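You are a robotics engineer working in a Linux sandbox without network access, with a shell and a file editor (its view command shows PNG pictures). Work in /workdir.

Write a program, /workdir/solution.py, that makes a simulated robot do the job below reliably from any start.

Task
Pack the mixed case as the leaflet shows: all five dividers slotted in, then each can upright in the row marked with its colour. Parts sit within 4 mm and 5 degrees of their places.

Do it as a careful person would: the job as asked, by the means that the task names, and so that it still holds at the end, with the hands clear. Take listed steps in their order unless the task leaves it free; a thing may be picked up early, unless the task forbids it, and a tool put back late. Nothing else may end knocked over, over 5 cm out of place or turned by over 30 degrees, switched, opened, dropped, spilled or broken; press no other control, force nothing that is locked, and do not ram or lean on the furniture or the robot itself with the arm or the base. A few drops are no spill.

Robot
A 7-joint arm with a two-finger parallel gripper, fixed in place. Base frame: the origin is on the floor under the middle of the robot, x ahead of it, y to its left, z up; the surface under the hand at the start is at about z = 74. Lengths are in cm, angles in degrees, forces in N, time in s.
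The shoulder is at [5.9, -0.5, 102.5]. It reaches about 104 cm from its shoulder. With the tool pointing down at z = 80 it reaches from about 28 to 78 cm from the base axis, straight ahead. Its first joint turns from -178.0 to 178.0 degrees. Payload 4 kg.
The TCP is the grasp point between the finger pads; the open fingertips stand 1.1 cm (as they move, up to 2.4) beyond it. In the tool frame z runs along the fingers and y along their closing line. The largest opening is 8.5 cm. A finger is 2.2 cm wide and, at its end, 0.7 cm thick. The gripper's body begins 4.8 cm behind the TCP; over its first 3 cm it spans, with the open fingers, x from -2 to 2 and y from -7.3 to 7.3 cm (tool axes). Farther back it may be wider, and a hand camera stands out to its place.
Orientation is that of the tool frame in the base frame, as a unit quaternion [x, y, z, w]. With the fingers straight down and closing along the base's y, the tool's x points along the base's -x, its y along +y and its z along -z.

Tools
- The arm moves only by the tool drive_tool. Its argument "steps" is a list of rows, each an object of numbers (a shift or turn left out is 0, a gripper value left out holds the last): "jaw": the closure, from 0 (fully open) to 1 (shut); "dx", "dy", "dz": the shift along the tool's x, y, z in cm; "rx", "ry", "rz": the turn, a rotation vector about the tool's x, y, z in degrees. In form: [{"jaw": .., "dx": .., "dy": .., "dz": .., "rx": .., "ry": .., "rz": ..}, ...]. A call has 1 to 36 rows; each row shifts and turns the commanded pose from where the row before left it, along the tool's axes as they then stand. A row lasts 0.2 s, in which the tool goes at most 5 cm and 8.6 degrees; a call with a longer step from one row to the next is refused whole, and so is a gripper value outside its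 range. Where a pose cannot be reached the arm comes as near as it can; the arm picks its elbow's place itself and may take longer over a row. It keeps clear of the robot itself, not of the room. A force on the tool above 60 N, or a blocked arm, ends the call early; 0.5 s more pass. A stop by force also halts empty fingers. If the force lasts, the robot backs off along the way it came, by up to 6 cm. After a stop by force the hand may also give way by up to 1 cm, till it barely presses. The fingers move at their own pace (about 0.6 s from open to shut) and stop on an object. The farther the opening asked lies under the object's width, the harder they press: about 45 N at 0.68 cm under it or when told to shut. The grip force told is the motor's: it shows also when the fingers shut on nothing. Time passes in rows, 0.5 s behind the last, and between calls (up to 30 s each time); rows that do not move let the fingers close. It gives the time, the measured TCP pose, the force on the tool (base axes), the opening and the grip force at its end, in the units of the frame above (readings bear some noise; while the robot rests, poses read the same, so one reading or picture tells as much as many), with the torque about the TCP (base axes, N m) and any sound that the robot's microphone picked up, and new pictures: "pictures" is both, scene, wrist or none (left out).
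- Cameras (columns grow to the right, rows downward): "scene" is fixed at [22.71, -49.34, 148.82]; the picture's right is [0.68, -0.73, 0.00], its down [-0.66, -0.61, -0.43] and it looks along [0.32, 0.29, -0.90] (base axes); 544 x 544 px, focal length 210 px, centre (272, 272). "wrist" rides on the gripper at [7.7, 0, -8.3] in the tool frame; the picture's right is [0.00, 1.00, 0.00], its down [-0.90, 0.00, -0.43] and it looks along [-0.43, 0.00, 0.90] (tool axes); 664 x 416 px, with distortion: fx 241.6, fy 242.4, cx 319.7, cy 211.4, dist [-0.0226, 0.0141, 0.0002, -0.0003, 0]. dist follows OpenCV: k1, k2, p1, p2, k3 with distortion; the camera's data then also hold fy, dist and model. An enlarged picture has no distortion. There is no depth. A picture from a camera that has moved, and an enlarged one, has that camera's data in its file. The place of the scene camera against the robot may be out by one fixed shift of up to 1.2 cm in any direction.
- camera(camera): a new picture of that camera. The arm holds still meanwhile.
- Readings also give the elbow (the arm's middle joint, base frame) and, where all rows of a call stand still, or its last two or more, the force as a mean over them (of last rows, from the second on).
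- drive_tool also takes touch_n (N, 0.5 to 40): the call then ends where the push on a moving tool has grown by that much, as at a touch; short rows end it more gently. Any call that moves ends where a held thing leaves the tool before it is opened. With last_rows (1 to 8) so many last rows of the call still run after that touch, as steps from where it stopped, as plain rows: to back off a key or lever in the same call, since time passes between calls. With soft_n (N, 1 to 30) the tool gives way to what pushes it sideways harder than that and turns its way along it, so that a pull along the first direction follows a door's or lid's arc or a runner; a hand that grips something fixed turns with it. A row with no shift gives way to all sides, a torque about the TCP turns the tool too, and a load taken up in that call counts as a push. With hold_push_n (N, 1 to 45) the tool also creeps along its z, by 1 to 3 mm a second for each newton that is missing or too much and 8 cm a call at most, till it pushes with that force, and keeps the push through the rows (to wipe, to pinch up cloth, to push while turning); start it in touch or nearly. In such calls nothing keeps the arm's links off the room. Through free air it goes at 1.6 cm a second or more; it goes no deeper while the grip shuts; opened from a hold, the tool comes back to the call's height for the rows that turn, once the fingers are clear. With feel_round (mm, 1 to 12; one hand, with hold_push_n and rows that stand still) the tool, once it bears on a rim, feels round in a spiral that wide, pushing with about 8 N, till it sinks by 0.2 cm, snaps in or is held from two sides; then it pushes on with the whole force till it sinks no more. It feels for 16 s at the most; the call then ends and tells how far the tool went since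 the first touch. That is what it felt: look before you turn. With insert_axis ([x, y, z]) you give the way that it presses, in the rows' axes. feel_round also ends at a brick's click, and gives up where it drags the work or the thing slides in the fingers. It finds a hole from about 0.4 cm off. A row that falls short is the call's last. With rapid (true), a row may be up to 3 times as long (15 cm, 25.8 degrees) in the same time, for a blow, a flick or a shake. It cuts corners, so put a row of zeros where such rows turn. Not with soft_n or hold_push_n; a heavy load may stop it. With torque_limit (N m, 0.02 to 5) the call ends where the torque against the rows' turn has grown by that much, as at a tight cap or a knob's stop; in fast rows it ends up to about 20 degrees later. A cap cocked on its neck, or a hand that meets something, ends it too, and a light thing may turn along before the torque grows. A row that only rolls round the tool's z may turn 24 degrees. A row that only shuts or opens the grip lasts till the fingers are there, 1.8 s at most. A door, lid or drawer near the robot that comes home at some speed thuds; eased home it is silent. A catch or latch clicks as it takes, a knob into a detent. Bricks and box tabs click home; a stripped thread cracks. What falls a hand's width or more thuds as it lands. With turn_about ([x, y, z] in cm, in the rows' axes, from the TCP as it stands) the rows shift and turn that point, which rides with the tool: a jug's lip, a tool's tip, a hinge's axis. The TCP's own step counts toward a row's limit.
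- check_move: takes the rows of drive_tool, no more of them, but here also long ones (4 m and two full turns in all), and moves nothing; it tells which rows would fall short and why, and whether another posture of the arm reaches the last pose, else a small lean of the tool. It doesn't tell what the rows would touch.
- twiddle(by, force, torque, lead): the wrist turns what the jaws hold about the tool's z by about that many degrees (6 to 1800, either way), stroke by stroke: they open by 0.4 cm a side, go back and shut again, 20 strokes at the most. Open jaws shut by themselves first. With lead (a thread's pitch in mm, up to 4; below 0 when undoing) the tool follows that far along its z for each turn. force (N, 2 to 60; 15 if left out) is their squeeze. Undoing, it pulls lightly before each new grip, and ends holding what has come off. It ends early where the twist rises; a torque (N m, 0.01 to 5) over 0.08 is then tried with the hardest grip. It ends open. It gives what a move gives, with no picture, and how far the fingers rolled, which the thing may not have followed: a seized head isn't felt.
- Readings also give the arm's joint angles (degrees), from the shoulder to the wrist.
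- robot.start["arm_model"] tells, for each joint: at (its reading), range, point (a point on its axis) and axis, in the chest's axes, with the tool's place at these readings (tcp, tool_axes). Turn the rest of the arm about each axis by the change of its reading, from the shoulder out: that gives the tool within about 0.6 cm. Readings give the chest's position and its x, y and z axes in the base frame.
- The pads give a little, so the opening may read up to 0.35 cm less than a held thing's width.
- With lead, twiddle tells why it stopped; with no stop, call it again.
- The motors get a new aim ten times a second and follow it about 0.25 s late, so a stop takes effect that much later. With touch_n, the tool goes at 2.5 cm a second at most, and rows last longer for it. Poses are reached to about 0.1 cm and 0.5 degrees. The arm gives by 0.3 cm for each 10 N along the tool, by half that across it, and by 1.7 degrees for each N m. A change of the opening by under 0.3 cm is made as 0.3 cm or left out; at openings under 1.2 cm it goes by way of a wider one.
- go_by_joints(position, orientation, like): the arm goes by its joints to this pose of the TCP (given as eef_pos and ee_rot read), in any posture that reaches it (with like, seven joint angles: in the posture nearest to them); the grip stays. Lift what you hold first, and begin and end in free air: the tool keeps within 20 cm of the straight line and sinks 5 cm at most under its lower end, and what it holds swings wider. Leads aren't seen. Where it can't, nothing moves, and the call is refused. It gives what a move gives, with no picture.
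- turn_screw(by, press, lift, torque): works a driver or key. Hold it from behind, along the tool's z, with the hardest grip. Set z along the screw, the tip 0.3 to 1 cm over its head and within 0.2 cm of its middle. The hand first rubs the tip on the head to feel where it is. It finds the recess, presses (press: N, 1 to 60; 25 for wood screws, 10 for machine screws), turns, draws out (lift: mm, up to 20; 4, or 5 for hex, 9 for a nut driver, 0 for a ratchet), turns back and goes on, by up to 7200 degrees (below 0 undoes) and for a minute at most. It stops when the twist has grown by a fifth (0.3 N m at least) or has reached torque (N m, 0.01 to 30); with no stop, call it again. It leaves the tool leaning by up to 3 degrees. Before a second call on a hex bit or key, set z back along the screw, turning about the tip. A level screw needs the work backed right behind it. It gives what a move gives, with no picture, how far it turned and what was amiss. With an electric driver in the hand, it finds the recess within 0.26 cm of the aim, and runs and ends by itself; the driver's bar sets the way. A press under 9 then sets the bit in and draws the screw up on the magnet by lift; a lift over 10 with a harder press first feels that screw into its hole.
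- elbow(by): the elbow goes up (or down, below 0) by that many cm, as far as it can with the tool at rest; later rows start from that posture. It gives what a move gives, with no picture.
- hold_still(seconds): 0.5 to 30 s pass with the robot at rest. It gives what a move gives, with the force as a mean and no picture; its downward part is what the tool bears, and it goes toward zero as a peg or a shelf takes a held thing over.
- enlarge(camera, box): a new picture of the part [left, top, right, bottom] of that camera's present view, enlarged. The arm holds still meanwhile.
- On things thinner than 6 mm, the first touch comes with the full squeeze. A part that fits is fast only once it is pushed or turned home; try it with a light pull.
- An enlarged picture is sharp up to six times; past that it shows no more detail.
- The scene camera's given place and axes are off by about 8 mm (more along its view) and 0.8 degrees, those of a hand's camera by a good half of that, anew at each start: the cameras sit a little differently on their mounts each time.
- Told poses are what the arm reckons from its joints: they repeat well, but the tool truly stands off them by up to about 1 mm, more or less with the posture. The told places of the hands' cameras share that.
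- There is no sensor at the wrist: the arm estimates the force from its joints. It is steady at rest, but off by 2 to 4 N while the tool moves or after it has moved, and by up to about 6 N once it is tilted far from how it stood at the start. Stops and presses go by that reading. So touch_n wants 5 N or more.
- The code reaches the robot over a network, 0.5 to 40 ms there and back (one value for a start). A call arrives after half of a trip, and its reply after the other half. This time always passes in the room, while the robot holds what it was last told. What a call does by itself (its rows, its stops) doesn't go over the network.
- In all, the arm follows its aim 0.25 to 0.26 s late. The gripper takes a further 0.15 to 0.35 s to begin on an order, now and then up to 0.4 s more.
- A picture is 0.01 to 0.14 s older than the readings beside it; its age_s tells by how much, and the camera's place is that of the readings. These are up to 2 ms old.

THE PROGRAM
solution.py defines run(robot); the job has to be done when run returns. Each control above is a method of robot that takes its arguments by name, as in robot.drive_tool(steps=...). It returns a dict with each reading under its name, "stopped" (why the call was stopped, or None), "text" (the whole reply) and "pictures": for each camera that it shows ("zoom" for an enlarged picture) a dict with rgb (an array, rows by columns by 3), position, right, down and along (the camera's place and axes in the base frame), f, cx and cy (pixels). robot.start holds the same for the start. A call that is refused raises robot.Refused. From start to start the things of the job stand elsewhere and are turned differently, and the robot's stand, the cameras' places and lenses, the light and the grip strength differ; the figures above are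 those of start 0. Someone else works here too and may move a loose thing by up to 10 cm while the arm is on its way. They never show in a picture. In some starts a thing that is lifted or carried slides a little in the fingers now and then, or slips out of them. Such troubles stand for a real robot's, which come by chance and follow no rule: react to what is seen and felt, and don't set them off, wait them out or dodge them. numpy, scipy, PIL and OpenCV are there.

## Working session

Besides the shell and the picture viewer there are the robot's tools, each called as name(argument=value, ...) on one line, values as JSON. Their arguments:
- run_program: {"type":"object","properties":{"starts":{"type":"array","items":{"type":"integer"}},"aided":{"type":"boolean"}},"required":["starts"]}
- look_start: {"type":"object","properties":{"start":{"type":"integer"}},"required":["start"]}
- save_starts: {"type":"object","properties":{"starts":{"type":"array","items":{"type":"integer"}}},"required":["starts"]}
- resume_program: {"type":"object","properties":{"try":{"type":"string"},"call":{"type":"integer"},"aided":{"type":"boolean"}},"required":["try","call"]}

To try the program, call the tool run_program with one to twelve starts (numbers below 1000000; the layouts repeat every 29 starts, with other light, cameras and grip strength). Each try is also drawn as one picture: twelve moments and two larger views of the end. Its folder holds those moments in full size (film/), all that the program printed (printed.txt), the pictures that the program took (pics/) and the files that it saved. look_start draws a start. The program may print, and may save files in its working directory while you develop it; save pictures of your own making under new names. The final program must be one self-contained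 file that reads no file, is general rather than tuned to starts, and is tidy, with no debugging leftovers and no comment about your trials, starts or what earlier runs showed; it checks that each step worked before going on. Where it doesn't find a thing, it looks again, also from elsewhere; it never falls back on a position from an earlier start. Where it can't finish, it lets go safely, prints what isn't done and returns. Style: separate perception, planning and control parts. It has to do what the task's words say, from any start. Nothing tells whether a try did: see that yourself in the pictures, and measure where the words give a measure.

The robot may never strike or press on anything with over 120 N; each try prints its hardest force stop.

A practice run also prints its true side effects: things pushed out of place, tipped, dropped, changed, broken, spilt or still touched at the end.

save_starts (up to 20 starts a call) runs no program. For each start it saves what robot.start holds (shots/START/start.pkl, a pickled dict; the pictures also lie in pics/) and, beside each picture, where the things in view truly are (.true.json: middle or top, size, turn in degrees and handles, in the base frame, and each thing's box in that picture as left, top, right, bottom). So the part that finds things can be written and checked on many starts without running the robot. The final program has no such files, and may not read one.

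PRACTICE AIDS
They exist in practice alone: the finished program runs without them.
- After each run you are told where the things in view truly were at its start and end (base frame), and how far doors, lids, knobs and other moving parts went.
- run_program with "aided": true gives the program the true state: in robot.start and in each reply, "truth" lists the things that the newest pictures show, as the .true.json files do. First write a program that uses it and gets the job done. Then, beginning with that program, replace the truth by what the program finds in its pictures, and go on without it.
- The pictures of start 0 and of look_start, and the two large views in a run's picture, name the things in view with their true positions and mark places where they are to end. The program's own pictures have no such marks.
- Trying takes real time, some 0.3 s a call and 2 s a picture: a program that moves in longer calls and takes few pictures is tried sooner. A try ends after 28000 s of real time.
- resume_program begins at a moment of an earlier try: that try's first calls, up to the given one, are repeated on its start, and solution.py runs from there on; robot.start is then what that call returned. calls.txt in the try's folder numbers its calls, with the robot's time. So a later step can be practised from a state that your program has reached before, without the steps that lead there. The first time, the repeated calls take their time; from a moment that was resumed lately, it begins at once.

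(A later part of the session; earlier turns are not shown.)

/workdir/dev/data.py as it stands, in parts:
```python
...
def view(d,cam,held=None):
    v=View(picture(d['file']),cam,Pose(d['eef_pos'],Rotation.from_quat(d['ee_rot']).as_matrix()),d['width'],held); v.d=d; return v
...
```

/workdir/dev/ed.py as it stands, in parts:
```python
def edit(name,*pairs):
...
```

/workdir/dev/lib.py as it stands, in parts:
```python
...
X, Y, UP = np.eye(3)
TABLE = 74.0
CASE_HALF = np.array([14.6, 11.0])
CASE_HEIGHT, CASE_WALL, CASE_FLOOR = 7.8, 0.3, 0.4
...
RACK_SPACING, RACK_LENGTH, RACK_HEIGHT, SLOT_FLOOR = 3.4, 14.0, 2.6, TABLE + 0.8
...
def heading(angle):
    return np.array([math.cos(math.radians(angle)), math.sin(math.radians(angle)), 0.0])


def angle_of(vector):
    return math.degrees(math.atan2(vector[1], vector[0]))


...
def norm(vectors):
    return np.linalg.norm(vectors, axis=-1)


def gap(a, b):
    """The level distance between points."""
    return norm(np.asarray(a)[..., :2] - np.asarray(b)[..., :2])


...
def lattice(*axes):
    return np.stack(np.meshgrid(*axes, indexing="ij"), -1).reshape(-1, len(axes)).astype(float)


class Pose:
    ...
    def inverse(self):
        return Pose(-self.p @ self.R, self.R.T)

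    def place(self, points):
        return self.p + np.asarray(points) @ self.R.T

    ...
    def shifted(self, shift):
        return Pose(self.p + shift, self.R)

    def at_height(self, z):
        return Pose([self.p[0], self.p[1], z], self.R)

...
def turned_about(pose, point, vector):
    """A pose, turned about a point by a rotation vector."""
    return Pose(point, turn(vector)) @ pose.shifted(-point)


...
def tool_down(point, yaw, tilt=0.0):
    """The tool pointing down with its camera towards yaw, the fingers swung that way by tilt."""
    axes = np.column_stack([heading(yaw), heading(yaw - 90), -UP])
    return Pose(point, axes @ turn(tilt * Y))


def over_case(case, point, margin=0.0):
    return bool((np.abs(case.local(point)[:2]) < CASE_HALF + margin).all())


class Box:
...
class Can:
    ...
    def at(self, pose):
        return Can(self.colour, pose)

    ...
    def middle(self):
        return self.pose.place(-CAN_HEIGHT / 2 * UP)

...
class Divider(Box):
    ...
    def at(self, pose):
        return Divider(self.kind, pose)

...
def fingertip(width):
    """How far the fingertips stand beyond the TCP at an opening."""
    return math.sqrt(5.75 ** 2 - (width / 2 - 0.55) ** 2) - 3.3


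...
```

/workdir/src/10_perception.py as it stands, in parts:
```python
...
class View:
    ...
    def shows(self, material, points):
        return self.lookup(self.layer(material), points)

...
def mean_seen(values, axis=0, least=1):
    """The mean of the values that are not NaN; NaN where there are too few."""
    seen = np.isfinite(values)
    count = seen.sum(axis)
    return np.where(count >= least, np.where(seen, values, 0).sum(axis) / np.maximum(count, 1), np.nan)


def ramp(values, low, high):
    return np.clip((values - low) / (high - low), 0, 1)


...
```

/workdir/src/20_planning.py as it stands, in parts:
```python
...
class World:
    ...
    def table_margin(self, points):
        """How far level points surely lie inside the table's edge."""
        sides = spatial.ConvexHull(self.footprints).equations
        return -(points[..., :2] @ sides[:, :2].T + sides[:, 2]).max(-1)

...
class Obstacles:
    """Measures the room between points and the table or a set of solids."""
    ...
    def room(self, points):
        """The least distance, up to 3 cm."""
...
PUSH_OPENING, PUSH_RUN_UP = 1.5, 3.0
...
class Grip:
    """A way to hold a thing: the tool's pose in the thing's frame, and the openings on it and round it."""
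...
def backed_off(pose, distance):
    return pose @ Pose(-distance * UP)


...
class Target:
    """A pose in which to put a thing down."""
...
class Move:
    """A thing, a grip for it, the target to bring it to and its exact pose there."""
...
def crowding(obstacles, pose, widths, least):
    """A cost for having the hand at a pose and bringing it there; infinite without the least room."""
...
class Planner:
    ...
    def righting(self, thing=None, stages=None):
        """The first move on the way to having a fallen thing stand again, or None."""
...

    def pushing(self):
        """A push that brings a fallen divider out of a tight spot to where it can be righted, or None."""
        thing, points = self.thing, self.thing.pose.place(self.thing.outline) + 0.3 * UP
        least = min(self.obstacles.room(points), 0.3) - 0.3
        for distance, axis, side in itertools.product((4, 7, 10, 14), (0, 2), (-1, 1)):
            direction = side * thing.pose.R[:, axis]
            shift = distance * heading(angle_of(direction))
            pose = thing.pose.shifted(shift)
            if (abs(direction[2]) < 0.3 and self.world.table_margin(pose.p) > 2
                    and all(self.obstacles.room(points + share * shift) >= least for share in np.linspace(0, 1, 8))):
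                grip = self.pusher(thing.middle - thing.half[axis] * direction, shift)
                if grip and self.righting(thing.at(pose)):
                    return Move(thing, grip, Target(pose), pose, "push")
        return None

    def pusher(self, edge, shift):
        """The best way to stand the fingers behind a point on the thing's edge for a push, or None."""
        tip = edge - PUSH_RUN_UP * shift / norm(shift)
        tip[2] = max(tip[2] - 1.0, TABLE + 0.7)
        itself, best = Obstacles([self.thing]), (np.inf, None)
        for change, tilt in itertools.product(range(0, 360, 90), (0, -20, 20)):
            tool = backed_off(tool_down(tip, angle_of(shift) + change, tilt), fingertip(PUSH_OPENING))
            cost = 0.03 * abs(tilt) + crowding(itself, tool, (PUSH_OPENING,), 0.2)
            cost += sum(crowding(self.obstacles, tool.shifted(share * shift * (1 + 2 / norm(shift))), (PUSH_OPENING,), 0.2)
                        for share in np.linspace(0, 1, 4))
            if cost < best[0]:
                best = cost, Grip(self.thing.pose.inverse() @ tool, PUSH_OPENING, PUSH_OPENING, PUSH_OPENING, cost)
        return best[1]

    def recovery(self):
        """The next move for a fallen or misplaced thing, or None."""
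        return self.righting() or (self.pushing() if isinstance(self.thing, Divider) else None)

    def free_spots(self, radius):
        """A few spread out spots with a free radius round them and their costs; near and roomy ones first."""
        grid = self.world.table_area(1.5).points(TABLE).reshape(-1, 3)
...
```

```bash
cd /workdir; sed -n '381,726p' src/10_perception.py
```

```text
def lid_in_view(view, point):
    """Whether a lid at a point would show whole, and from near and steeply enough to be made out."""
    sight = view.pose().p - point
    return norm(sight) < min(37, 1.55 * sight[2]) and np.isfinite(view.colours(point + circle(3.3, 12))).all()


def paint_of(views, lid):
    """For each colour, the share of the shoulder under a lid that shows it."""
    shares, weights = [], []
    for view in views:
        towards = view.pose().p - lid
        shoulder = np.array([lid + radius * heading(angle_of(towards) + side) - drop * UP
                             for radius, drop in ((3.0, 0.7), (3.15, 1.2)) for side in range(-60, 61, 15)])
        share = np.array([mean_seen(view.shows(colour, shoulder), least=6) for colour in COLOURS])
        shares.append(np.nan_to_num(share))
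        slant = gap(towards, 0 * UP) / towards[2]
        weights.append(np.isfinite(share[0]) * np.interp(slant, [0, 0.1, 0.5, 1.0, 1.6], [0.02, 0.05, 0.5, 0.4, 0]) + 1e-6)
    return np.average(shares, 0, weights)


def find_lids(views, area, case):
    """The lids of the cans that stand on the table or in the case, each with the paint seen under it."""
    points = area.points(LID + CASE_FLOOR / 2)
    evidence = np.array([lid_evidence(view, area, LID + CASE_FLOOR / 2) for view in views])
    weights = np.isfinite(evidence) * np.array([norm(points - view.pose().p) ** -4 for view in views])
    score = (np.nan_to_num(evidence) * weights).sum(0) / np.maximum(weights.sum(0), 1e-20)
    lids = []
    for i, j in peaks(score, round(8 / area.step), 0.28):
        guess = np.r_[points[i, j, :2], LID + CASE_FLOOR * over_case(case, points[i, j])]
        lid, contrast = centre_lid(views[weights[:, i, j].argmax()], guess)
        paint = paint_of(views, lid)
        STAT.append((lid, score[i, j], contrast, paint)) if "STAT" in globals() else None  # dev
        if score[i, j] + 0.25 * contrast + 0.25 * paint.max() > 0.63:
            lids.append((lid, paint))
    return lids


def name_cans(lids, colours):
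    """Cans for the lids, sharing out the colours that are left by the paint seen under each."""
    shares = np.reshape([[paint[COLOURS.index(colour)] for colour in colours] for _, paint in lids],
                        (len(lids), len(colours)))
    return [Can(colours[k], Pose(lids[n][0])) for n, k in zip(*optimize.linear_sum_assignment(-shares))]


def read_labels(views, case, things):
    """The colour marked on the walls for each row of the case, or None if they are not made out."""
    votes = np.full((len(views), 2, len(ROWS), len(COLOURS)), np.nan)
    for (k, view), (n, side), (row, u) in itertools.product(enumerate(views), enumerate((-1, 1)), enumerate(ROWS)):
        eye = case.local(view.pose().p)
        if side * eye[1] - CASE_HALF[1] > 0.25 * (eye[2] - RIM):
            patch = case.place(lattice(u + np.arange(-2, 2.1), [side * CASE_HALF[1]], RIM - np.array([1.9, 2.6])))
            patch = patch[view.sees_past(patch, things)]
            votes[k, n, row] = [mean_seen(view.shows(colour, patch), least=4) for colour in COLOURS]
    votes = np.nan_to_num(mean_seen(votes.reshape(-1, len(ROWS), len(COLOURS))))
    rows, colours = optimize.linear_sum_assignment(-votes)
    return [COLOURS[k] for k in colours] if (votes[rows, colours] > 0.45).sum() >= 3 else None


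# ---- Standing dividers -------------------------------------------------------

def brownness(colours):
    return ramp(warmth(colours), -0.05, 0.15) * ramp(warmth(colours), 1.0, 0.8)


def standing_out(middle, *sides):
    """How much a colour looks like a divider's top edge: browner or lighter than those at its sides."""
    lighter = np.log((middle[..., 0] + 10) / (np.max(sides, 0)[..., 0] + 10))
    browner = warmth(middle) - warmth(np.array(sides)).max(0)
    return brownness(middle) * np.tanh(np.maximum(0, np.maximum(lighter / 0.25, browner / 0.3)))


def edge_evidence(near, middle, far, slant):
    """How much three colours in a row look like a top edge; at a slant its near side is the divider's face."""
    return standing_out(middle, near, far) * (1 - slant) + standing_out(middle, far) * slant


def slot_evidence(near, middle, far, slant):
    """How much three colours in a row look like a slot in a rack: darker than the wood at its sides."""
    darker = np.log((np.minimum(near[..., 0], far[..., 0]) + 10) / (middle[..., 0] + 10))
    return np.minimum(brownness(near), brownness(far)) * np.tanh(np.maximum(darker, 0) / 0.6) * (1 - slant)


def line_evidence(views, line, stations, offsets, evidence):
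    """For each view, the evidence at stations along a level frame's x axis and at offsets across it."""
    responses = []
    for view in views:
        eye = line.local(view.pose().p)
        strips = [view.colours(line.place(lattice(stations, offsets + math.copysign(0.4, eye[1]) * side, [0])))
                  for side in (1, 0, -1)]
        responses.append(evidence(*strips, 0.7 * ramp(abs(eye[1]) / eye[2], 0.08, 0.2)))
    return np.reshape(responses, (len(views), len(stations), len(offsets)))


def trace_line(views, line, half_length, evidence=edge_evidence):
    """Refine a level frame whose x axis lies near a top edge or a slot; gives it and the share seen."""
    stations, offsets = np.arange(-half_length, half_length + 0.01, 0.25), np.arange(-0.8, 0.81, 0.04)
    for _ in range(2):
        response = mean_seen(line_evidence(views, line, stations, offsets, evidence))
        response = ndimage.gaussian_filter1d(response, 2.5, mode="nearest")
        found, strength = peak_offsets(response, offsets)
        fit = optimize.least_squares(lambda x: strength * (x[0] + x[1] * stations - found), [0, 0],
                                     loss="cauchy", f_scale=0.06)
        line = line @ level(0, fit.x[0], 0, math.degrees(math.atan(fit.x[1])))
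    close = (strength > 0.2) & (np.abs(fit.x[0] + fit.x[1] * stations - found) < 0.15)
    return line, close.sum() / max(20, np.isfinite(response).all(1).sum())


def measure_divider(views, line, least_sharpness):
    """The standing divider whose top edge lies near a frame's x axis and ends sharply enough, or None."""
    line, share = trace_line(views, line, 10)
    step = 0.05
    stations = np.arange(-22, 22, step)
    cover = mean_seen(line_evidence(views, line, stations, np.zeros(1), edge_evidence))[:, 0]
    covered = np.cumsum(np.nan_to_num(np.clip(cover / max(np.nanmedian(cover[np.abs(stations) < 8]), 0.2), 0, 1) - 0.5)) * step
    points = line.place(lattice(stations, [-0.6, 0, 0.6], [0])).reshape(-1, 3, 3)
    left, middle, right = np.clip(warmth(np.moveaxis([view.colours(points) for view in views], 2, 0)), -0.5, 0.6)
    presence = mean_seen(middle - np.minimum(left, right))
    rise = np.nan_to_num(ndimage.gaussian_filter1d(presence, 7, order=1, mode="nearest")) / step
    options = []
    for kind, chamfers in itertools.product(DIVIDER_LENGTH, np.arange(0.2, 1.4, 0.1)):
        span = round((DIVIDER_LENGTH[kind] - chamfers) / step)
        ends = np.sqrt(np.maximum(rise[:-span], 0) * np.maximum(-rise[span:], 0))
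        score = ends + 0.3 * (covered[span:] - covered[:-span])
        best = score.argmax()
        options.append((score[best], ends[best], kind, stations[best] + span * step / 2))
    _, sharpness, kind, centre = max(options)
    STAT.append((line, share, sharpness, np.diff(sorted(max(o[0] for o in options if o[2] == k) for k in DIVIDER_LENGTH))[0])) if "STAT" in globals() else None  # dev
    if share < 0.7 or sharpness < least_sharpness:
        return None
    line, _ = trace_line(views, line @ Pose(centre * X), DIVIDER_LENGTH[kind] / 2 - 1)
    return Divider(kind, line.shifted(-DIVIDER_HEIGHT / 2 * UP))


def edge_in_place(view, divider):
    """Whether a view shows the far side of a divider's top edge where it should be; None if it cannot tell."""
    far = -np.sign(divider.pose.local(view.pose().p)[1])
    stations, offsets = np.arange(1.5 - divider.half[0], divider.half[0] - 1.5, 0.25), np.arange(-0.8, 0.81, 0.04)
    points = lattice(stations, far * (offsets + DIVIDER_THICKNESS / 2), [DIVIDER_HEIGHT / 2])
    colours = view.colours(divider.pose.place(points)).reshape(len(stations), -1, 3)
    falls = [np.maximum(-ndimage.gaussian_filter1d(values, 2.0, order=1, mode="nearest") / 0.04, 0)
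             for values in (warmth(colours), np.log(colours[..., 0] + 10))]
    found, strength = peak_offsets(sum(falls) * ramp(warmth(colours), 0.0, 0.2), offsets)
    seen = np.isfinite(colours).all((1, 2))
    close = (strength > 0.4) & (np.abs(found) < 0.25)
    halves = [close[half & seen].mean() for half in (stations < 0, stations > 0) if (half & seen).sum() > 12]
    log("  seated?", np.round(halves, 2), round(np.median(found[seen]), 2) if seen.any() else None)  # dev
    return min(halves) > 0.35 if len(halves) == 2 else None


def is_seated(views, divider):
    """Whether the views, from more than one side, bear out a divider in its place."""
    verdicts = [edge_in_place(view, divider) for view in views]
    return verdicts.count(True) >= max(2, 3 * verdicts.count(False) + 1)


def find_standing_dividers(views, area, yaws):
    """The dividers that stand in their racks within an area."""
    points = area.points(RACKED_TOP)
    mosaic = mean_seen(np.array([view.colours(points) for view in views])).astype(np.float32)
    reach = round(10 / area.step)
    score, direction = np.zeros(area.shape), np.zeros(area.shape)
    for yaw in yaws:
        side = np.round(0.55 * heading(yaw + 90)[:2] / area.step).astype(int)
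        left, right = np.roll(mosaic, side, (0, 1)), np.roll(mosaic, -side, (0, 1))
        evidence = np.maximum(edge_evidence(left, mosaic, right, 0.3), edge_evidence(right, mosaic, left, 0.3))
        end = np.round(reach * heading(yaw)[1::-1]).astype(int)
        kernel = cv2.line(np.zeros((2 * reach + 1,) * 2, np.float32), reach - end, reach + end, 1)
        total = cv2.filter2D(np.nan_to_num(evidence), -1, kernel / kernel.sum(), borderType=cv2.BORDER_CONSTANT)
        direction[total > score] = yaw
        score = np.maximum(score, total)
    dividers = []
    for i, j in peaks(score, round(2.5 / area.step), 0.22)[:40]:
        if all(divider.distance(points[i, j]) > 1.5 for divider in dividers):
            divider = measure_divider(views, level(*points[i, j], direction[i, j]), 0.05)
            if divider and all(other.distance(divider.pose.p) > 1.5 for other in dividers):
                dividers.append(divider)
    return dividers


# ---- Parts in any pose -------------------------------------------------------

def outline_probes(part, eyes, band):
    """Points just inside and just outside a part's outline as seen from the eyes, in its own frame."""
    if isinstance(part, Divider):
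        x, _, z = part.half
        rings = [np.vstack([lattice(np.linspace(1.5 - x, x - 1.5, 12), [0], [-z - shift, z + shift]),
                            lattice([-x - shift, x + shift], [0], np.linspace(1 - z, z - 1, 6))])
                 for shift in (-band, band)]
        return np.array(rings)[:, None]
    front = eyes * [1, 1, 0] / gap(eyes, 0 * UP)[:, None]
    axes = np.stack([front, np.cross(UP, front), np.broadcast_to(UP, front.shape)], 1)
    arc = np.array([3.0 * heading(angle) for angle in np.linspace(-50, 50, 6)])
    rings = [np.vstack([lattice([0], (CAN_RADIUS + shift) * np.array([-1, 1]), np.linspace(-2, -14, 9)),
                        arc + (shift - 0.4) * UP, arc - (shift + CAN_HEIGHT - 0.4) * UP]) for shift in (-band, band)]
    return np.array(rings)[:, None] @ axes


class Search:
    """Looks for a part in what the views show of its material beyond the solids that are known."""

    def __init__(self, views, part, solids):
        self.views, self.part, self.random = views, part, np.random.default_rng(0)
        self.centre = part.pose.local(part.middle)
        self.images = [self.unexplained(view, solids) for view in views]
        self.solids, self.corner, self.room = solids, None, None

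    def map_room(self, point):
        """Tabulate the distance to the known solids round a point, in steps of 1 cm."""
        self.corner = np.r_[point[:2] - 20, TABLE]
        grid = self.corner + lattice(range(41), range(41), range(28))
        distances = [solid.distance(grid) for solid in self.solids if solid.distance(point) < 24]
        self.room = np.min(distances + [grid[:, 2] - TABLE], 0).reshape(41, 41, 28)

    def unexplained(self, view, solids):
        """Two pictures, for inside and outside an outline: positive where the part shows, negative where not.

        Where a known solid may hide the part or be taken for it, the first is NaN and the second near zero.
        """
        image = np.max([view.layer(material) for material in self.part.materials], 0) - 0.5
        cover, alike = np.zeros((2, *image.shape), np.uint8)
        for solid in solids + [ROBOT_STAND]:
            silhouette = view.silhouette(solid.pose.place(solid.outline))
            if "shade" in solid.materials:
                image = np.minimum(image, 0.5 - silhouette * view.layer("shade"))
            elif set(solid.materials) & set(self.part.materials):
                alike |= silhouette
            else:
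                cover |= silhouette
        image[cv2.dilate(alike, np.ones((7, 7), np.uint8)) > 0] = np.nan
        hidden = (cover > 0) & (image < 0)
        return np.where(hidden, np.float32("nan"), image), np.nan_to_num(np.where(hidden, 0.4 * image, image))

    def scores(self, middles, axes, band):
        """How well the views bear out the outline of the part in each of many poses, from -1 to 1."""
        total, origins = 0, middles - axes @ self.centre
        for view, images in zip(self.views, self.images):
            eyes = np.einsum("ni,nij->nj", view.pose().p - origins, axes)
            points = origins[:, None] + outline_probes(self.part, eyes, band) @ axes.swapaxes(1, 2)
            inner, outer = map(view.lookup, images, points)
            total = total + np.nan_to_num(inner - np.nan_to_num(outer)).mean(-1)
        lowest = (axes[:, 2] @ self.part.outline.T).min(1) + origins[:, 2]
        core = origins[:, None] + self.part.core @ axes.swapaxes(1, 2) - self.corner
        room = ndimage.map_coordinates(self.room, np.moveaxis(core, -1, 0), order=1, mode="nearest").min(1)
        overlap = np.maximum(TABLE - lowest, 0) + np.maximum(self.part.girth - 0.5 - room, 0)
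        return total / len(self.views) - 0.2 * overlap

    def scatter(self, middles, axes, size, count):
        """Random poses round each given one, which move its outline by about the given size."""
        levers = np.array([4.0, 11.0, 11.0] if isinstance(self.part, Divider) else [6.0, 6.0, np.inf])
        steps = size * self.random.normal(size=(2, len(middles), count, 3))
        return middles[:, None] + steps[0], steps[1] / levers

    def climb(self, middles, axes, spread):
        """Improve each of the poses step by step; gives the best one's score and the part in that pose."""
        rows = np.arange(len(middles))[:, None]
        for size in np.geomspace(spread, 0.05, 32):
            places, turns = self.scatter(middles, axes, size, 64)
            turned = np.repeat(axes, 64, 0) @ Rotation.from_rotvec(turns.reshape(-1, 3)).as_matrix()
            scores = self.scores(places.reshape(-1, 3), turned, np.clip(size, 0.25, 1.5))
            best = np.argsort(-scores.reshape(len(middles), -1))[:, :6]
            middles = places[rows, best].mean(1)
            axes = axes @ Rotation.from_rotvec(turns[rows, best].mean(1)).as_matrix()
        scores = self.scores(middles, axes, 0.5)
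        k = scores.argmax()
        return scores[k], self.part.at(Pose(middles[k] - axes[k] @ self.centre, axes[k]))

    def near(self, point, start=None):
        """The best pose that touches a point, most likely a level one; a pose to start from may be given too."""
        self.map_room(point)
        count, random = 12000, self.random
        angles = random.uniform(-180, 180, (count, 3))
        angles[:, 1] = np.clip(8 * random.standard_cauchy(count), -90, 90)
        lengthwise = Rotation.from_euler("ZYX", angles, degrees=True).as_matrix()
        axes = lengthwise if isinstance(self.part, Divider) else lengthwise @ turn(90 * Y)
        half = 0.4 * np.ptp(self.part.outline, axis=0).max()
        middles = point + lengthwise[..., 0] * random.uniform(-half, half, (count, 1)) + random.normal(0, 1.8, (count, 3))
        best = np.argsort(-self.scores(middles, axes, 1.5))[:10]
        middles, axes = middles[best], axes[best]
        if start:
            middles[-2:], axes[-2:] = start.place(self.centre), start.R
        return self.climb(middles, axes, 1.5)

    def anywhere(self, area):
        """The likeliest poses within an area with their scores, best first."""
        points = np.stack([area.points(z) for z in np.arange(TABLE + 0.5, TABLE + 23, 1.5)], 2)
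        images = [cv2.dilate(cv2.GaussianBlur(image, (0, 0), 1), np.ones((11, 11))) for _, image in self.images]
        votes = [view.lookup(cv2.GaussianBlur(image, (0, 0), 3), points) for view, image in zip(self.views, images)]
        votes = np.nansum(votes, 0) / (np.isfinite(votes).sum(0) + 2)
        found = [self.near(points[tuple(index)]) for index in peaks(ndimage.gaussian_filter(votes, 1), 9, 0.02)[:6]]
        found.sort(key=lambda entry: -entry[0])
        return [entry for k, entry in enumerate(found)
                if all(norm(entry[1].middle - better.middle) > 4 for _, better in found[:k])]


def notch_evidence(views, divider):
    """How much the divider shows notches where it should have them."""
    places, side = NOTCHES[divider.kind]
    points = lattice(places, [0], side * np.linspace(0.6, 3.3, 8))
    points = divider.pose.place(points[:, None] + np.outer(np.linspace(-0.9, 0.9, 19), X))
    contrasts = []
    for view in views:
        strips = np.log(view.colours(points) + 10)
        changes = norm(strips[:, 5:14] - (strips[:, :1] + strips[:, -1:]) / 2)
        contrasts.append(mean_seen(np.minimum(changes, 0.5)).max())
    return np.nan_to_num(mean_seen(np.array(contrasts)))


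def rim_evidence(views, can):
    """How much a can shows a thin bright rim at the end where its lid should be; middling if no view faces it."""
    shifts = np.arange(-0.6, 0.61, 0.1)
    centres, spokes = can.pose.place(lattice(shifts, shifts, [-0.5, 0, 0.5])), circle(1, 48) @ can.pose.R.T
    sights = [(view, can.pose.local(view.pose().p)) for view in views]
    return max((rim_steps(view, centres, spokes).min(0).mean(1).max()
                for view, sight in sights if sight[2] > 0.3 * norm(sight)), default=0.1)


def right_way_up(views, thing):
    """The thing or its flipped twin, whichever the notches or the lid bear out."""
    evidence = notch_evidence if isinstance(thing, Divider) else rim_evidence
    log("  ends", [round(float(evidence(views, twin)), 2) for twin in (thing, thing.flipped())])  # dev
    return max(thing, thing.flipped(), key=lambda twin: evidence(views, twin))


def least_match(thing):
    """The score that a thing found by search needs; it is highest for a flat divider, which a bare rack resembles."""
    return 0.21 if isinstance(thing, Can) or thing.on_end else 0.3 + 0.12 * abs(thing.pose.R[2, 1])


def settled(thing, case, racks):
    """The thing standing or lying exactly as its support has it, if it was measured to be close to that."""
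    (x, y, z), (lengthwise, flat, upright) = thing.pose.p, thing.pose.R[2]
    if isinstance(thing, Can):
        height = LID + CASE_FLOOR * over_case(case, thing.middle)
        return thing.at(level(x, y, height)) if upright > 0.992 and abs(z - height) < 0.7 else thing
    if thing.on_end:
        pose = thing.pose @ Pose(R=turn(-math.degrees(upright * lengthwise) * Y))
        return thing.at(pose.at_height(SLOT_FLOOR + abs(lengthwise) * thing.half[0]))
    if abs(flat) > 0.9988:
        tilt = np.cross(thing.pose.R[:, 1], UP * np.sign(flat))
        return thing.at(turned_about(thing.pose, thing.middle, np.degrees(tilt)))
    height = RACKED_TOP - DIVIDER_HEIGHT / 2
    off_centre = any(rack.holds(thing.middle) and abs(rack.pose.local(thing.middle)[0]) > 2 for rack in racks)
    if upright > 0.993 and abs(lengthwise) < 0.04 and abs(z - height) < 0.5:
        if not off_centre and not over_case(case, thing.middle):
            return thing.at(level(*thing.top_edge.p[:2], height, thing.pose.yaw))
    return thing
```

```bash
cd /workdir/dev; cat t57.py t58.py t50.py t56.py cov.sh ed.py; cat /tmp/cfg.py
```

```text
from t15 import *
for run,n in (('022_start58',157),('022_start61',186),('022_start62',190),('022_start65',301)):
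  d=[d for d in load(run) if d.get('note')=='right' and d['n']==n][0]
  w,cam=load_world(d); thing=w.loose[d['index']]; P=Planner(w,thing); print(run,thing.middle)
  points=thing.pose.place(thing.outline)+0.3*UP; least=min(P.obstacles.room(points),0.3)-0.3
  for distance,axis,side in itertools.product((4,7,10,14),(0,2),(-1,1)):
    direction=side*thing.pose.R[:,axis]; shift=distance*heading(angle_of(direction)); pose=thing.pose.shifted(shift)
    if abs(direction[2])>0.3: continue
    room=min(P.obstacles.room(points+s*shift) for s in np.linspace(0,1,8))
    if room<least: continue
    g=P.pusher(thing.middle-thing.half[axis]*direction,shift); a=thing.at(pose)
    print('  ',shift.round(),'margin %.1f room %.1f/%.1f'%(w.table_margin(pose.p),room,least),'pusher',g is not None,'picks',len(P.picks(a)),'right',P.righting(a) is not None)
"""Wood on both sides of the standing dividers of recorded surveys."""
from data import *
def racked(views,divider):
    sides=[]
    for side in (-1,1):
        points=divider.pose.place(lattice(np.arange(-4,4.1),side*np.array([0.8,1.2]),[TABLE+RACK_HEIGHT-divider.middle[2]]))
        shown=np.array([mean_seen(view.shows('card',points),least=9) for view in views])
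        slants=np.array([gap(view.pose().p,divider.middle)/(view.pose().p[2]-TABLE) for view in views])
        w=np.isfinite(shown)*ramp(slants,0.9,0.3)+1e-6
        sides.append(np.average(np.nan_to_num(shown),weights=w))
    return min(sides)
T=[];F=[]
for r in sorted(glob.glob('/workdir/runs/02[012]_*')):
    D=load(r); prev=0
    for d in [d for d in D if d.get('note')=='survey'][:4]:
        w,cam=load_world(d); L=[t for t in w.loose if isinstance(t,Divider) and t.standing]
        P=[p for p in D if 'file' in p and p['n']<=d['n'] and ('sweep' in p['by'] or 'view_case' in p['by'])][-12:]
        if not L: continue
        V=[view(p,cam) for p in P]; tr=[t for p in P for t in (p['truth'] or []) if 'div' in t['name']]
        for t in L:
            ok=any(norm(t.middle-q['centre'])<1.2 and q['tilt']<5 for q in tr)
            (T if ok else F).append((round(racked(V,t),2),os.path.basename(r),d['n'],t.middle.round().tolist()))
print(len(T),sorted(T)[:8]); print(sorted(F))
"""Righting plans for the recorded strays."""
from t15 import *
for run in sys.argv[1:]:
  for r in sorted(glob.glob('/workdir/runs/'+run)):
    try: D=load(r)
    except Exception: continue
    seen=[]
    for d in D:
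        if d.get('note')=='right':
            w,cam=load_world(d); t=w.loose[d['index']]
            if not isinstance(t,Divider) or any(norm(t.middle-s)<1.0 for s in seen): continue
            seen.append(t.middle)
            chain(w,t,'%s n%d %s %s up%s seated%d'%(os.path.basename(r),d['n'],t.name,t.middle.round(1),t.pose.R[2].round(2),len(w.packed())))
"""Coverage: fallen dividers in typical poses."""
from t53 import *
part=int(sys.argv[1]); rng=np.random.default_rng(part)
for s,run in layouts().items():
    if s%2!=part: continue
    row=[]
    for kind,n in (('long',0),('long',1),('short',2),('short',4)):
        w=world_at(run,n); old=min([t for t in w.loose if t.name==kind+' divider'],key=lambda t:gap(t.middle,w.case.p)); w.loose.remove(old)
        t=free_pose(w,Divider(kind,Pose()),rng,TABLE+0.15,turn(rng.choice([-90,90])*X),(w.case.p+old.middle)/2)
        r=[re.sub(r'\(.*\)|\d','',result(w,t)) if t else '-']
        seat=w.places[n].thing(w.case)
        r.append(re.sub(r'\(.*\)|\d','',result(w,seat.at(seat.pose@Pose([0,1.2,0.1])))))   # upright beside its slot
        if kind=='long':
            lean=turned_about(seat.pose@Pose([0,-1.0,0.1]),seat.pose.place([0,-1,-3.5]),45*seat.pose.R[:,0]*(-1 if n==0 else 1)*-1)
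            r.append(re.sub(r'\(.*\)|\d','',result(w,seat.at(lean))))
            flat=w.case@level(0,3.0 if n else 0,TABLE+CASE_FLOOR+0.15)@Pose(R=turn(90*X))
            r.append(re.sub(r'\(.*\)|\d','',result(w,seat.at(flat))))
        row.append('/'.join(r))
    print(s,*row,flush=True)
export OMP_NUM_THREADS=1 OPENBLAS_NUM_THREADS=1; (python3 $1 0 > /tmp/a0.txt 2>&1 & sleep 3; python3 $1 1 > /tmp/a1.txt 2>&1; wait); sort -n /tmp/a0.txt /tmp/a1.txt | sed 's/\.0//g'
def edit(name,*pairs):
    p='/workdir/src/'+name; s=open(p).read()
    for a,b in pairs:
        if isinstance(a,tuple):
            i=s.index(a[0]); j=s.index(a[1],i) if a[1] else len(s); s=s[:i]+b+s[j:]
        else:
            assert s.count(a)==1,(name,a,s.count(a)); s=s.replace(a,b)
    open(p,'w').write(s)
SEED, MODE, CHANCE, MOST, CANS, POWER = 2, 'div', 0.55, 3, 5, 3.0
```

```bash
cd /workdir/dev; cat > tmp_e.py <<'EOF'
from ed import edit
edit('20_planning.py',
(('''    def pushing(self):''','''    def recovery(self):'''),
'''    def pushing(self):
        """A push that brings a fallen divider out of a tight spot on the table to where it can be righted, or None."""
        thing, points = self.thing, self.thing.pose.place(self.thing.outline) + 0.3 * UP
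        if over_case(self.world.case, thing.middle):
            return None
        blocks = Obstacles(self.solids + [Box(self.world.case.at_height(TABLE), [*CASE_HALF, CASE_HEIGHT])])
        least = min(blocks.room(points), 0.3) - 0.3
        for distance, axis, side in itertools.product((4, 7, 10, 14), (0, 2), (-1, 1)):
            direction = side * thing.pose.R[:, axis]
            shift = distance * heading(angle_of(direction))
            pose = thing.pose.shifted(shift)
            if (abs(direction[2]) < 0.3 and self.world.table_margin(pose.p) > 2
                    and all(blocks.room(points + share * shift) >= least for share in np.linspace(0, 1, 12))):
                grip = self.pusher(thing.middle - thing.half[axis] * direction, shift)
                if grip and self.righting(thing.at(pose)):
                    return Move(thing, grip, Target(pose), pose, "push")
        return None

    def pusher(self, edge, shift):
        """The best way to stand the fingers behind a point on the thing's edge for a push, or None."""
        tip = edge - PUSH_RUN_UP * shift / norm(shift)
        tip[2] = max(tip[2] - 1.0, TABLE + 0.9)
        itself, best = Obstacles([self.thing]), (np.inf, None)
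        leans = [lean * heading(angle_of(shift) + side) for lean in (15, 30, -15, -30) for side in (0, 90)]
        for lean, change in itertools.product([0 * UP] + leans, range(0, 360, 90)):
            tool = backed_off(turned_about(tool_down(tip, angle_of(shift) + change), tip, lean), fingertip(PUSH_OPENING))
            cost = 0.03 * norm(lean) + crowding(itself, tool, (PUSH_OPENING,), 0.2)
            for share in np.linspace(0, 1 + 2 / norm(shift), 4):
                if cost < best[0]:
                    cost += crowding(self.obstacles, tool.shifted(share * shift), (PUSH_OPENING,), 0.2)
            if cost < best[0]:
                best = cost, Grip(self.thing.pose.inverse() @ tool, PUSH_OPENING, PUSH_OPENING, PUSH_OPENING, cost)
        return best[1]

'''))
edit('10_perception.py',
('''def find_standing_dividers(views, area, yaws):''',
'''def in_rack(views, divider):
    """Whether the steeper views show a rack's wood on both sides of a divider."""
    slants = np.array([gap(view.pose().p, divider.middle) / (view.pose().p[2] - TABLE) for view in views])
    shares = []
    for side in (-1, 1):
        points = lattice(np.arange(-4, 4.1), [0.8 * side, 1.2 * side], [TABLE + RACK_HEIGHT - divider.middle[2]])
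        shown = np.array([mean_seen(view.shows("card", divider.pose.place(points)), least=9) for view in views])
        shares.append(np.average(np.nan_to_num(shown), weights=np.isfinite(shown) * ramp(slants, 0.9, 0.3) + 1e-6))
    return min(shares) > 0.42


def find_standing_dividers(views, area, yaws):'''),
('''            if divider and all(other.distance(divider.pose.p) > 1.5 for other in dividers):
                dividers.append(divider)
    return dividers
''','''            if divider and all(other.distance(divider.pose.p) > 1.5 for other in dividers):
                dividers.append(divider)
    return [divider for divider in dividers if in_rack(views, divider)]
'''))
EOF
python3 tmp_e.py; cd ..; python3 dev/build.py; cd dev; python3 t57.py; time python3 t50.py '022_start5[8]' '022_start6[1235]' 2>&1 | cut -c1-230
```

```text
022_start58 [42.48  6.55 79.39]
   [-4. -0.  0.] margin 8.6 room 0.5/0.0 pusher True picks 46 right False
   [4. 0. 0.] margin 16.6 room 0.5/0.0 pusher True picks 5 right False
   [-7. -1.  0.] margin 5.6 room 0.5/0.0 pusher True picks 63 right False
   [7. 1. 0.] margin 19.6 room 0.5/0.0 pusher True picks 6 right False
   [-10.  -1.   0.] margin 2.6 room 0.5/0.0 pusher True picks 84 right False
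   [10.  1.  0.] margin 18.0 room 0.5/0.0 pusher False picks 5 right False
   [-14.  -2.   0.] margin -1.4 room 0.5/0.0 pusher True picks 102 right False
   [14.  2.  0.] margin 14.0 room 0.5/0.0 pusher False picks 8 right False
022_start61 [ 41.12 -21.98  74.14]
   [4. 0. 0.] margin 17.8 room -0.0/-0.3 pusher True picks 0 right False
   [-4. -0.  0.] margin 13.0 room -0.0/-0.3 pusher True picks 0 right False
   [-0.  4.  0.] margin 16.7 room -0.0/-0.3 pusher False picks 0 right False
   [7. 1. 0.] margin 14.8 room -0.1/-0.3 pusher True picks 0 right False
   [-7. -1.  0.] margin 10.0 room -0.0/-0.3 pusher True picks 0 right False
   [-1.  7.  0.] margin 16.5 room -0.0/-0.3 pusher False picks 0 right False
   [10.  1.  0.] margin 11.8 room -0.1/-0.3 pusher True picks 1 right True
   [-10.  -1.   0.] margin 7.0 room -0.0/-0.3 pusher True picks 0 right False
   [-1. 10.  0.] margin 16.3 room -0.1/-0.3 pusher False picks 0 right False
   [14.  1.  0.] margin 7.8 room -0.1/-0.3 pusher True picks 2 right True
   [-14.  -1.   0.] margin 3.0 room -0.0/-0.3 pusher True picks 0 right False
   [-1. 14.  0.] margin 16.1 room -0.0/-0.3 pusher False picks 0 right False
022_start62 [43.89 20.77 74.05]
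   [-4.  0.  0.] margin 11.9 room -0.6/-0.6 pusher True picks 0 right False
   [ 4. -0.  0.] margin 19.8 room -0.6/-0.6 pusher True picks 1 right True
   [-0. -4.  0.] margin 15.3 room -0.3/-0.6 pusher False picks 0 right False
   [-7.  1.  0.] margin 8.9 room -0.5/-0.6 pusher True picks 0 right False
   [ 7. -1.  0.] margin 22.8 room -0.5/-0.6 pusher True picks 2 right True
   [-1. -7.  0.] margin 14.9 room -0.3/-0.6 pusher False picks 0 right False
   [-10.   1.   0.] margin 5.9 room -0.6/-0.6 pusher True picks 0 right False
   [10. -1.  0.] margin 22.5 room -0.6/-0.6 pusher True picks 1 right True
   [ -1. -10.   0.] margin 14.5 room -0.3/-0.6 pusher False picks 0 right False
   [-14.   1.   0.] margin 1.9 room -0.3/-0.6 pusher True picks 0 right False
   [ -1. -14.   0.] margin 14.0 room -0.3/-0.6 pusher False picks 2 right True
022_start65 [ 44.27 -21.47  76.9 ]
   [-4. -0.  0.] margin 11.9 room 0.6/0.0 pusher False picks 0 right False
   [4. 0. 0.] margin 19.8 room 0.6/0.0 pusher False picks 8 right True
   [-7. -0.  0.] margin 8.9 room 0.6/0.0 pusher False picks 0 right False
   [7. 0. 0.] margin 22.8 room 0.6/0.0 pusher False picks 13 right True
   [-10.  -1.   0.] margin 5.9 room 0.6/0.0 pusher False picks 1 right True
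   [10.  1.  0.] margin 22.7 room 0.6/0.0 pusher False picks 22 right True
   [-14.  -1.   0.] margin 1.9 room 0.6/0.0 pusher False picks 6 right True
   [14.  1.  0.] margin 18.7 room 0.6/0.0 pusher False picks 27 right True
022_start58 n157 long divider [42.5  6.6 79.4] up[-0.    0.7   0.72] seated1 | 7.7s | NONE
022_start61 n97 long divider [41.7 -1.6 77.8] up[0.   0.45 0.89] seated1 | 0.6s | carry w0.3 op2.4 gr0 ra0 L26>0 [50. 14. 78.] up[0. 0. 1.] rk1 | OK
022_start61 n186 short divider [ 41.1 -22.   74.1] up[ 0.  1. -0.] seated2 | 5.0s | push w1.5 op1.5 gr0 ra0 L14>14 [ 51. -21.  74.] up[ 0.  1. -0.] rk0 | carry w7.0 op8.5 gr1 ra0 L0>0 [42. -8. 82.] up[0. 1. 0.] rk0 | carry w7.0 op
022_start62 n97 long divider [45.  22.3 75.7] up[-0.   -0.9  -0.44] seated1 | 1.0s | carry w0.3 op8.1 gr0 ra23 L48>60 [45. 26. 89.] up[1. 0. 0.] rk1 | tip w0.3 op3.0 gr0 ra0 L0>89 [45. 26. 78.] up[0. 0. 1.] rk1 | OK
022_start62 n117 long divider [44.9 26.4 88.9] up[1. 0. 0.] seated1 | 0.1s | tip w0.3 op3.0 gr0 ra0 L0>89 [45. 26. 78.] up[0. 0. 1.] rk1 | OK
022_start62 n190 long divider [43.9 20.8 74. ] up[-0.  1. -0.] seated1 | 3.4s | push w1.5 op1.5 gr0 ra0 L14>14 [48. 20. 74.] up[-0.  1. -0.] rk0 | carry w7.0 op8.5 gr1 ra0 L0>0 [44.  2. 82.] up[0. 1. 0.] rk0 | carry w7.0 op8.5 gr0
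022_start63 n97 long divider [55.5 17.4 76.7] up[ 0.  1. -0.] seated1 | 5.1s | push w1.5 op1.5 gr0 ra0 L0>0 [52. 17. 77.] up[ 0.  1. -0.] rk0 | carry w7.0 op8.5 gr0 ra0 L0>0 [57.  3. 82.] up[0. 1. 0.] rk0 | carry w7.0 op8.5 gr0 ra
022_start65 n73 long divider [41.2  2.5 79.1] up[-0.29  0.95 -0.12] seated0 | 1.1s | carry w7.0 op8.5 gr0 ra0 L28>45 [44. 19. 89.] up[-1.  0.  0.] rk1 | tip w0.3 op3.0 gr0 ra0 L14>75 [44. 19. 78.] up[0. 0. 1.] rk1 | OK
022_start65 n91 long divider [44.2 19.2 89. ] up[-1.  0.  0.] seated0 | 0.2s | tip w0.3 op3.0 gr0 ra0 L14>75 [44. 19. 78.] up[0. 0. 1.] rk1 | OK
022_start65 n212 short divider [ 43.3 -19.8  79.7] up[ 0.01 -0.64  0.77] seated2 | 0.8s | carry w0.3 op2.4 gr0 ra0 L47>30 [44. 20. 78.] up[0. 0. 1.] rk1 | OK
022_start65 n301 short divider [ 44.3 -21.5  76.9] up[-0. -1. -0.] seated3 | 0.6s | NONE
real	0m26.475s
user	0m26.887s
sys	0m1.462s
```

```bash
cd /workdir; rm -rf dev/src_v5; cp -r src dev/src_v5; cat dev/build.py; python3 dev/build.py dev; grep -c hook solution.py; grep -n "^SEED" solution.py; du -sh runs; df -h /workdir | tail -1
```

```text
"""Concatenate the parts. 'dev' keeps the log lines and adds the practice logger; 'final' strips them."""
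import glob,sys
text=''.join(open(f).read() for f in sorted(glob.glob('/workdir/src/[0-9]*.py')))
open('/workdir/dev/lib.py','w').write(text+'\nVERBOSE=[0]\ndef log(*a):\n    if VERBOSE[0]: print(*a)\ndef note(*a,**k): pass\ndump_world=note\n')
if len(sys.argv)>1:
    if sys.argv[1]=='dev':
        text+='\n\n'+open('/workdir/dev/logger.py').read()
        for extra in sys.argv[2:]: text+='\n\n'+open(extra).read()
    else: text=''.join(l for l in text.splitlines(True) if not l.rstrip().endswith('# dev'))
    open('/workdir/solution.py','w').write(text)
0
3.5G	runs
/dev/vda        252G  4.9G   77G   6% /
```

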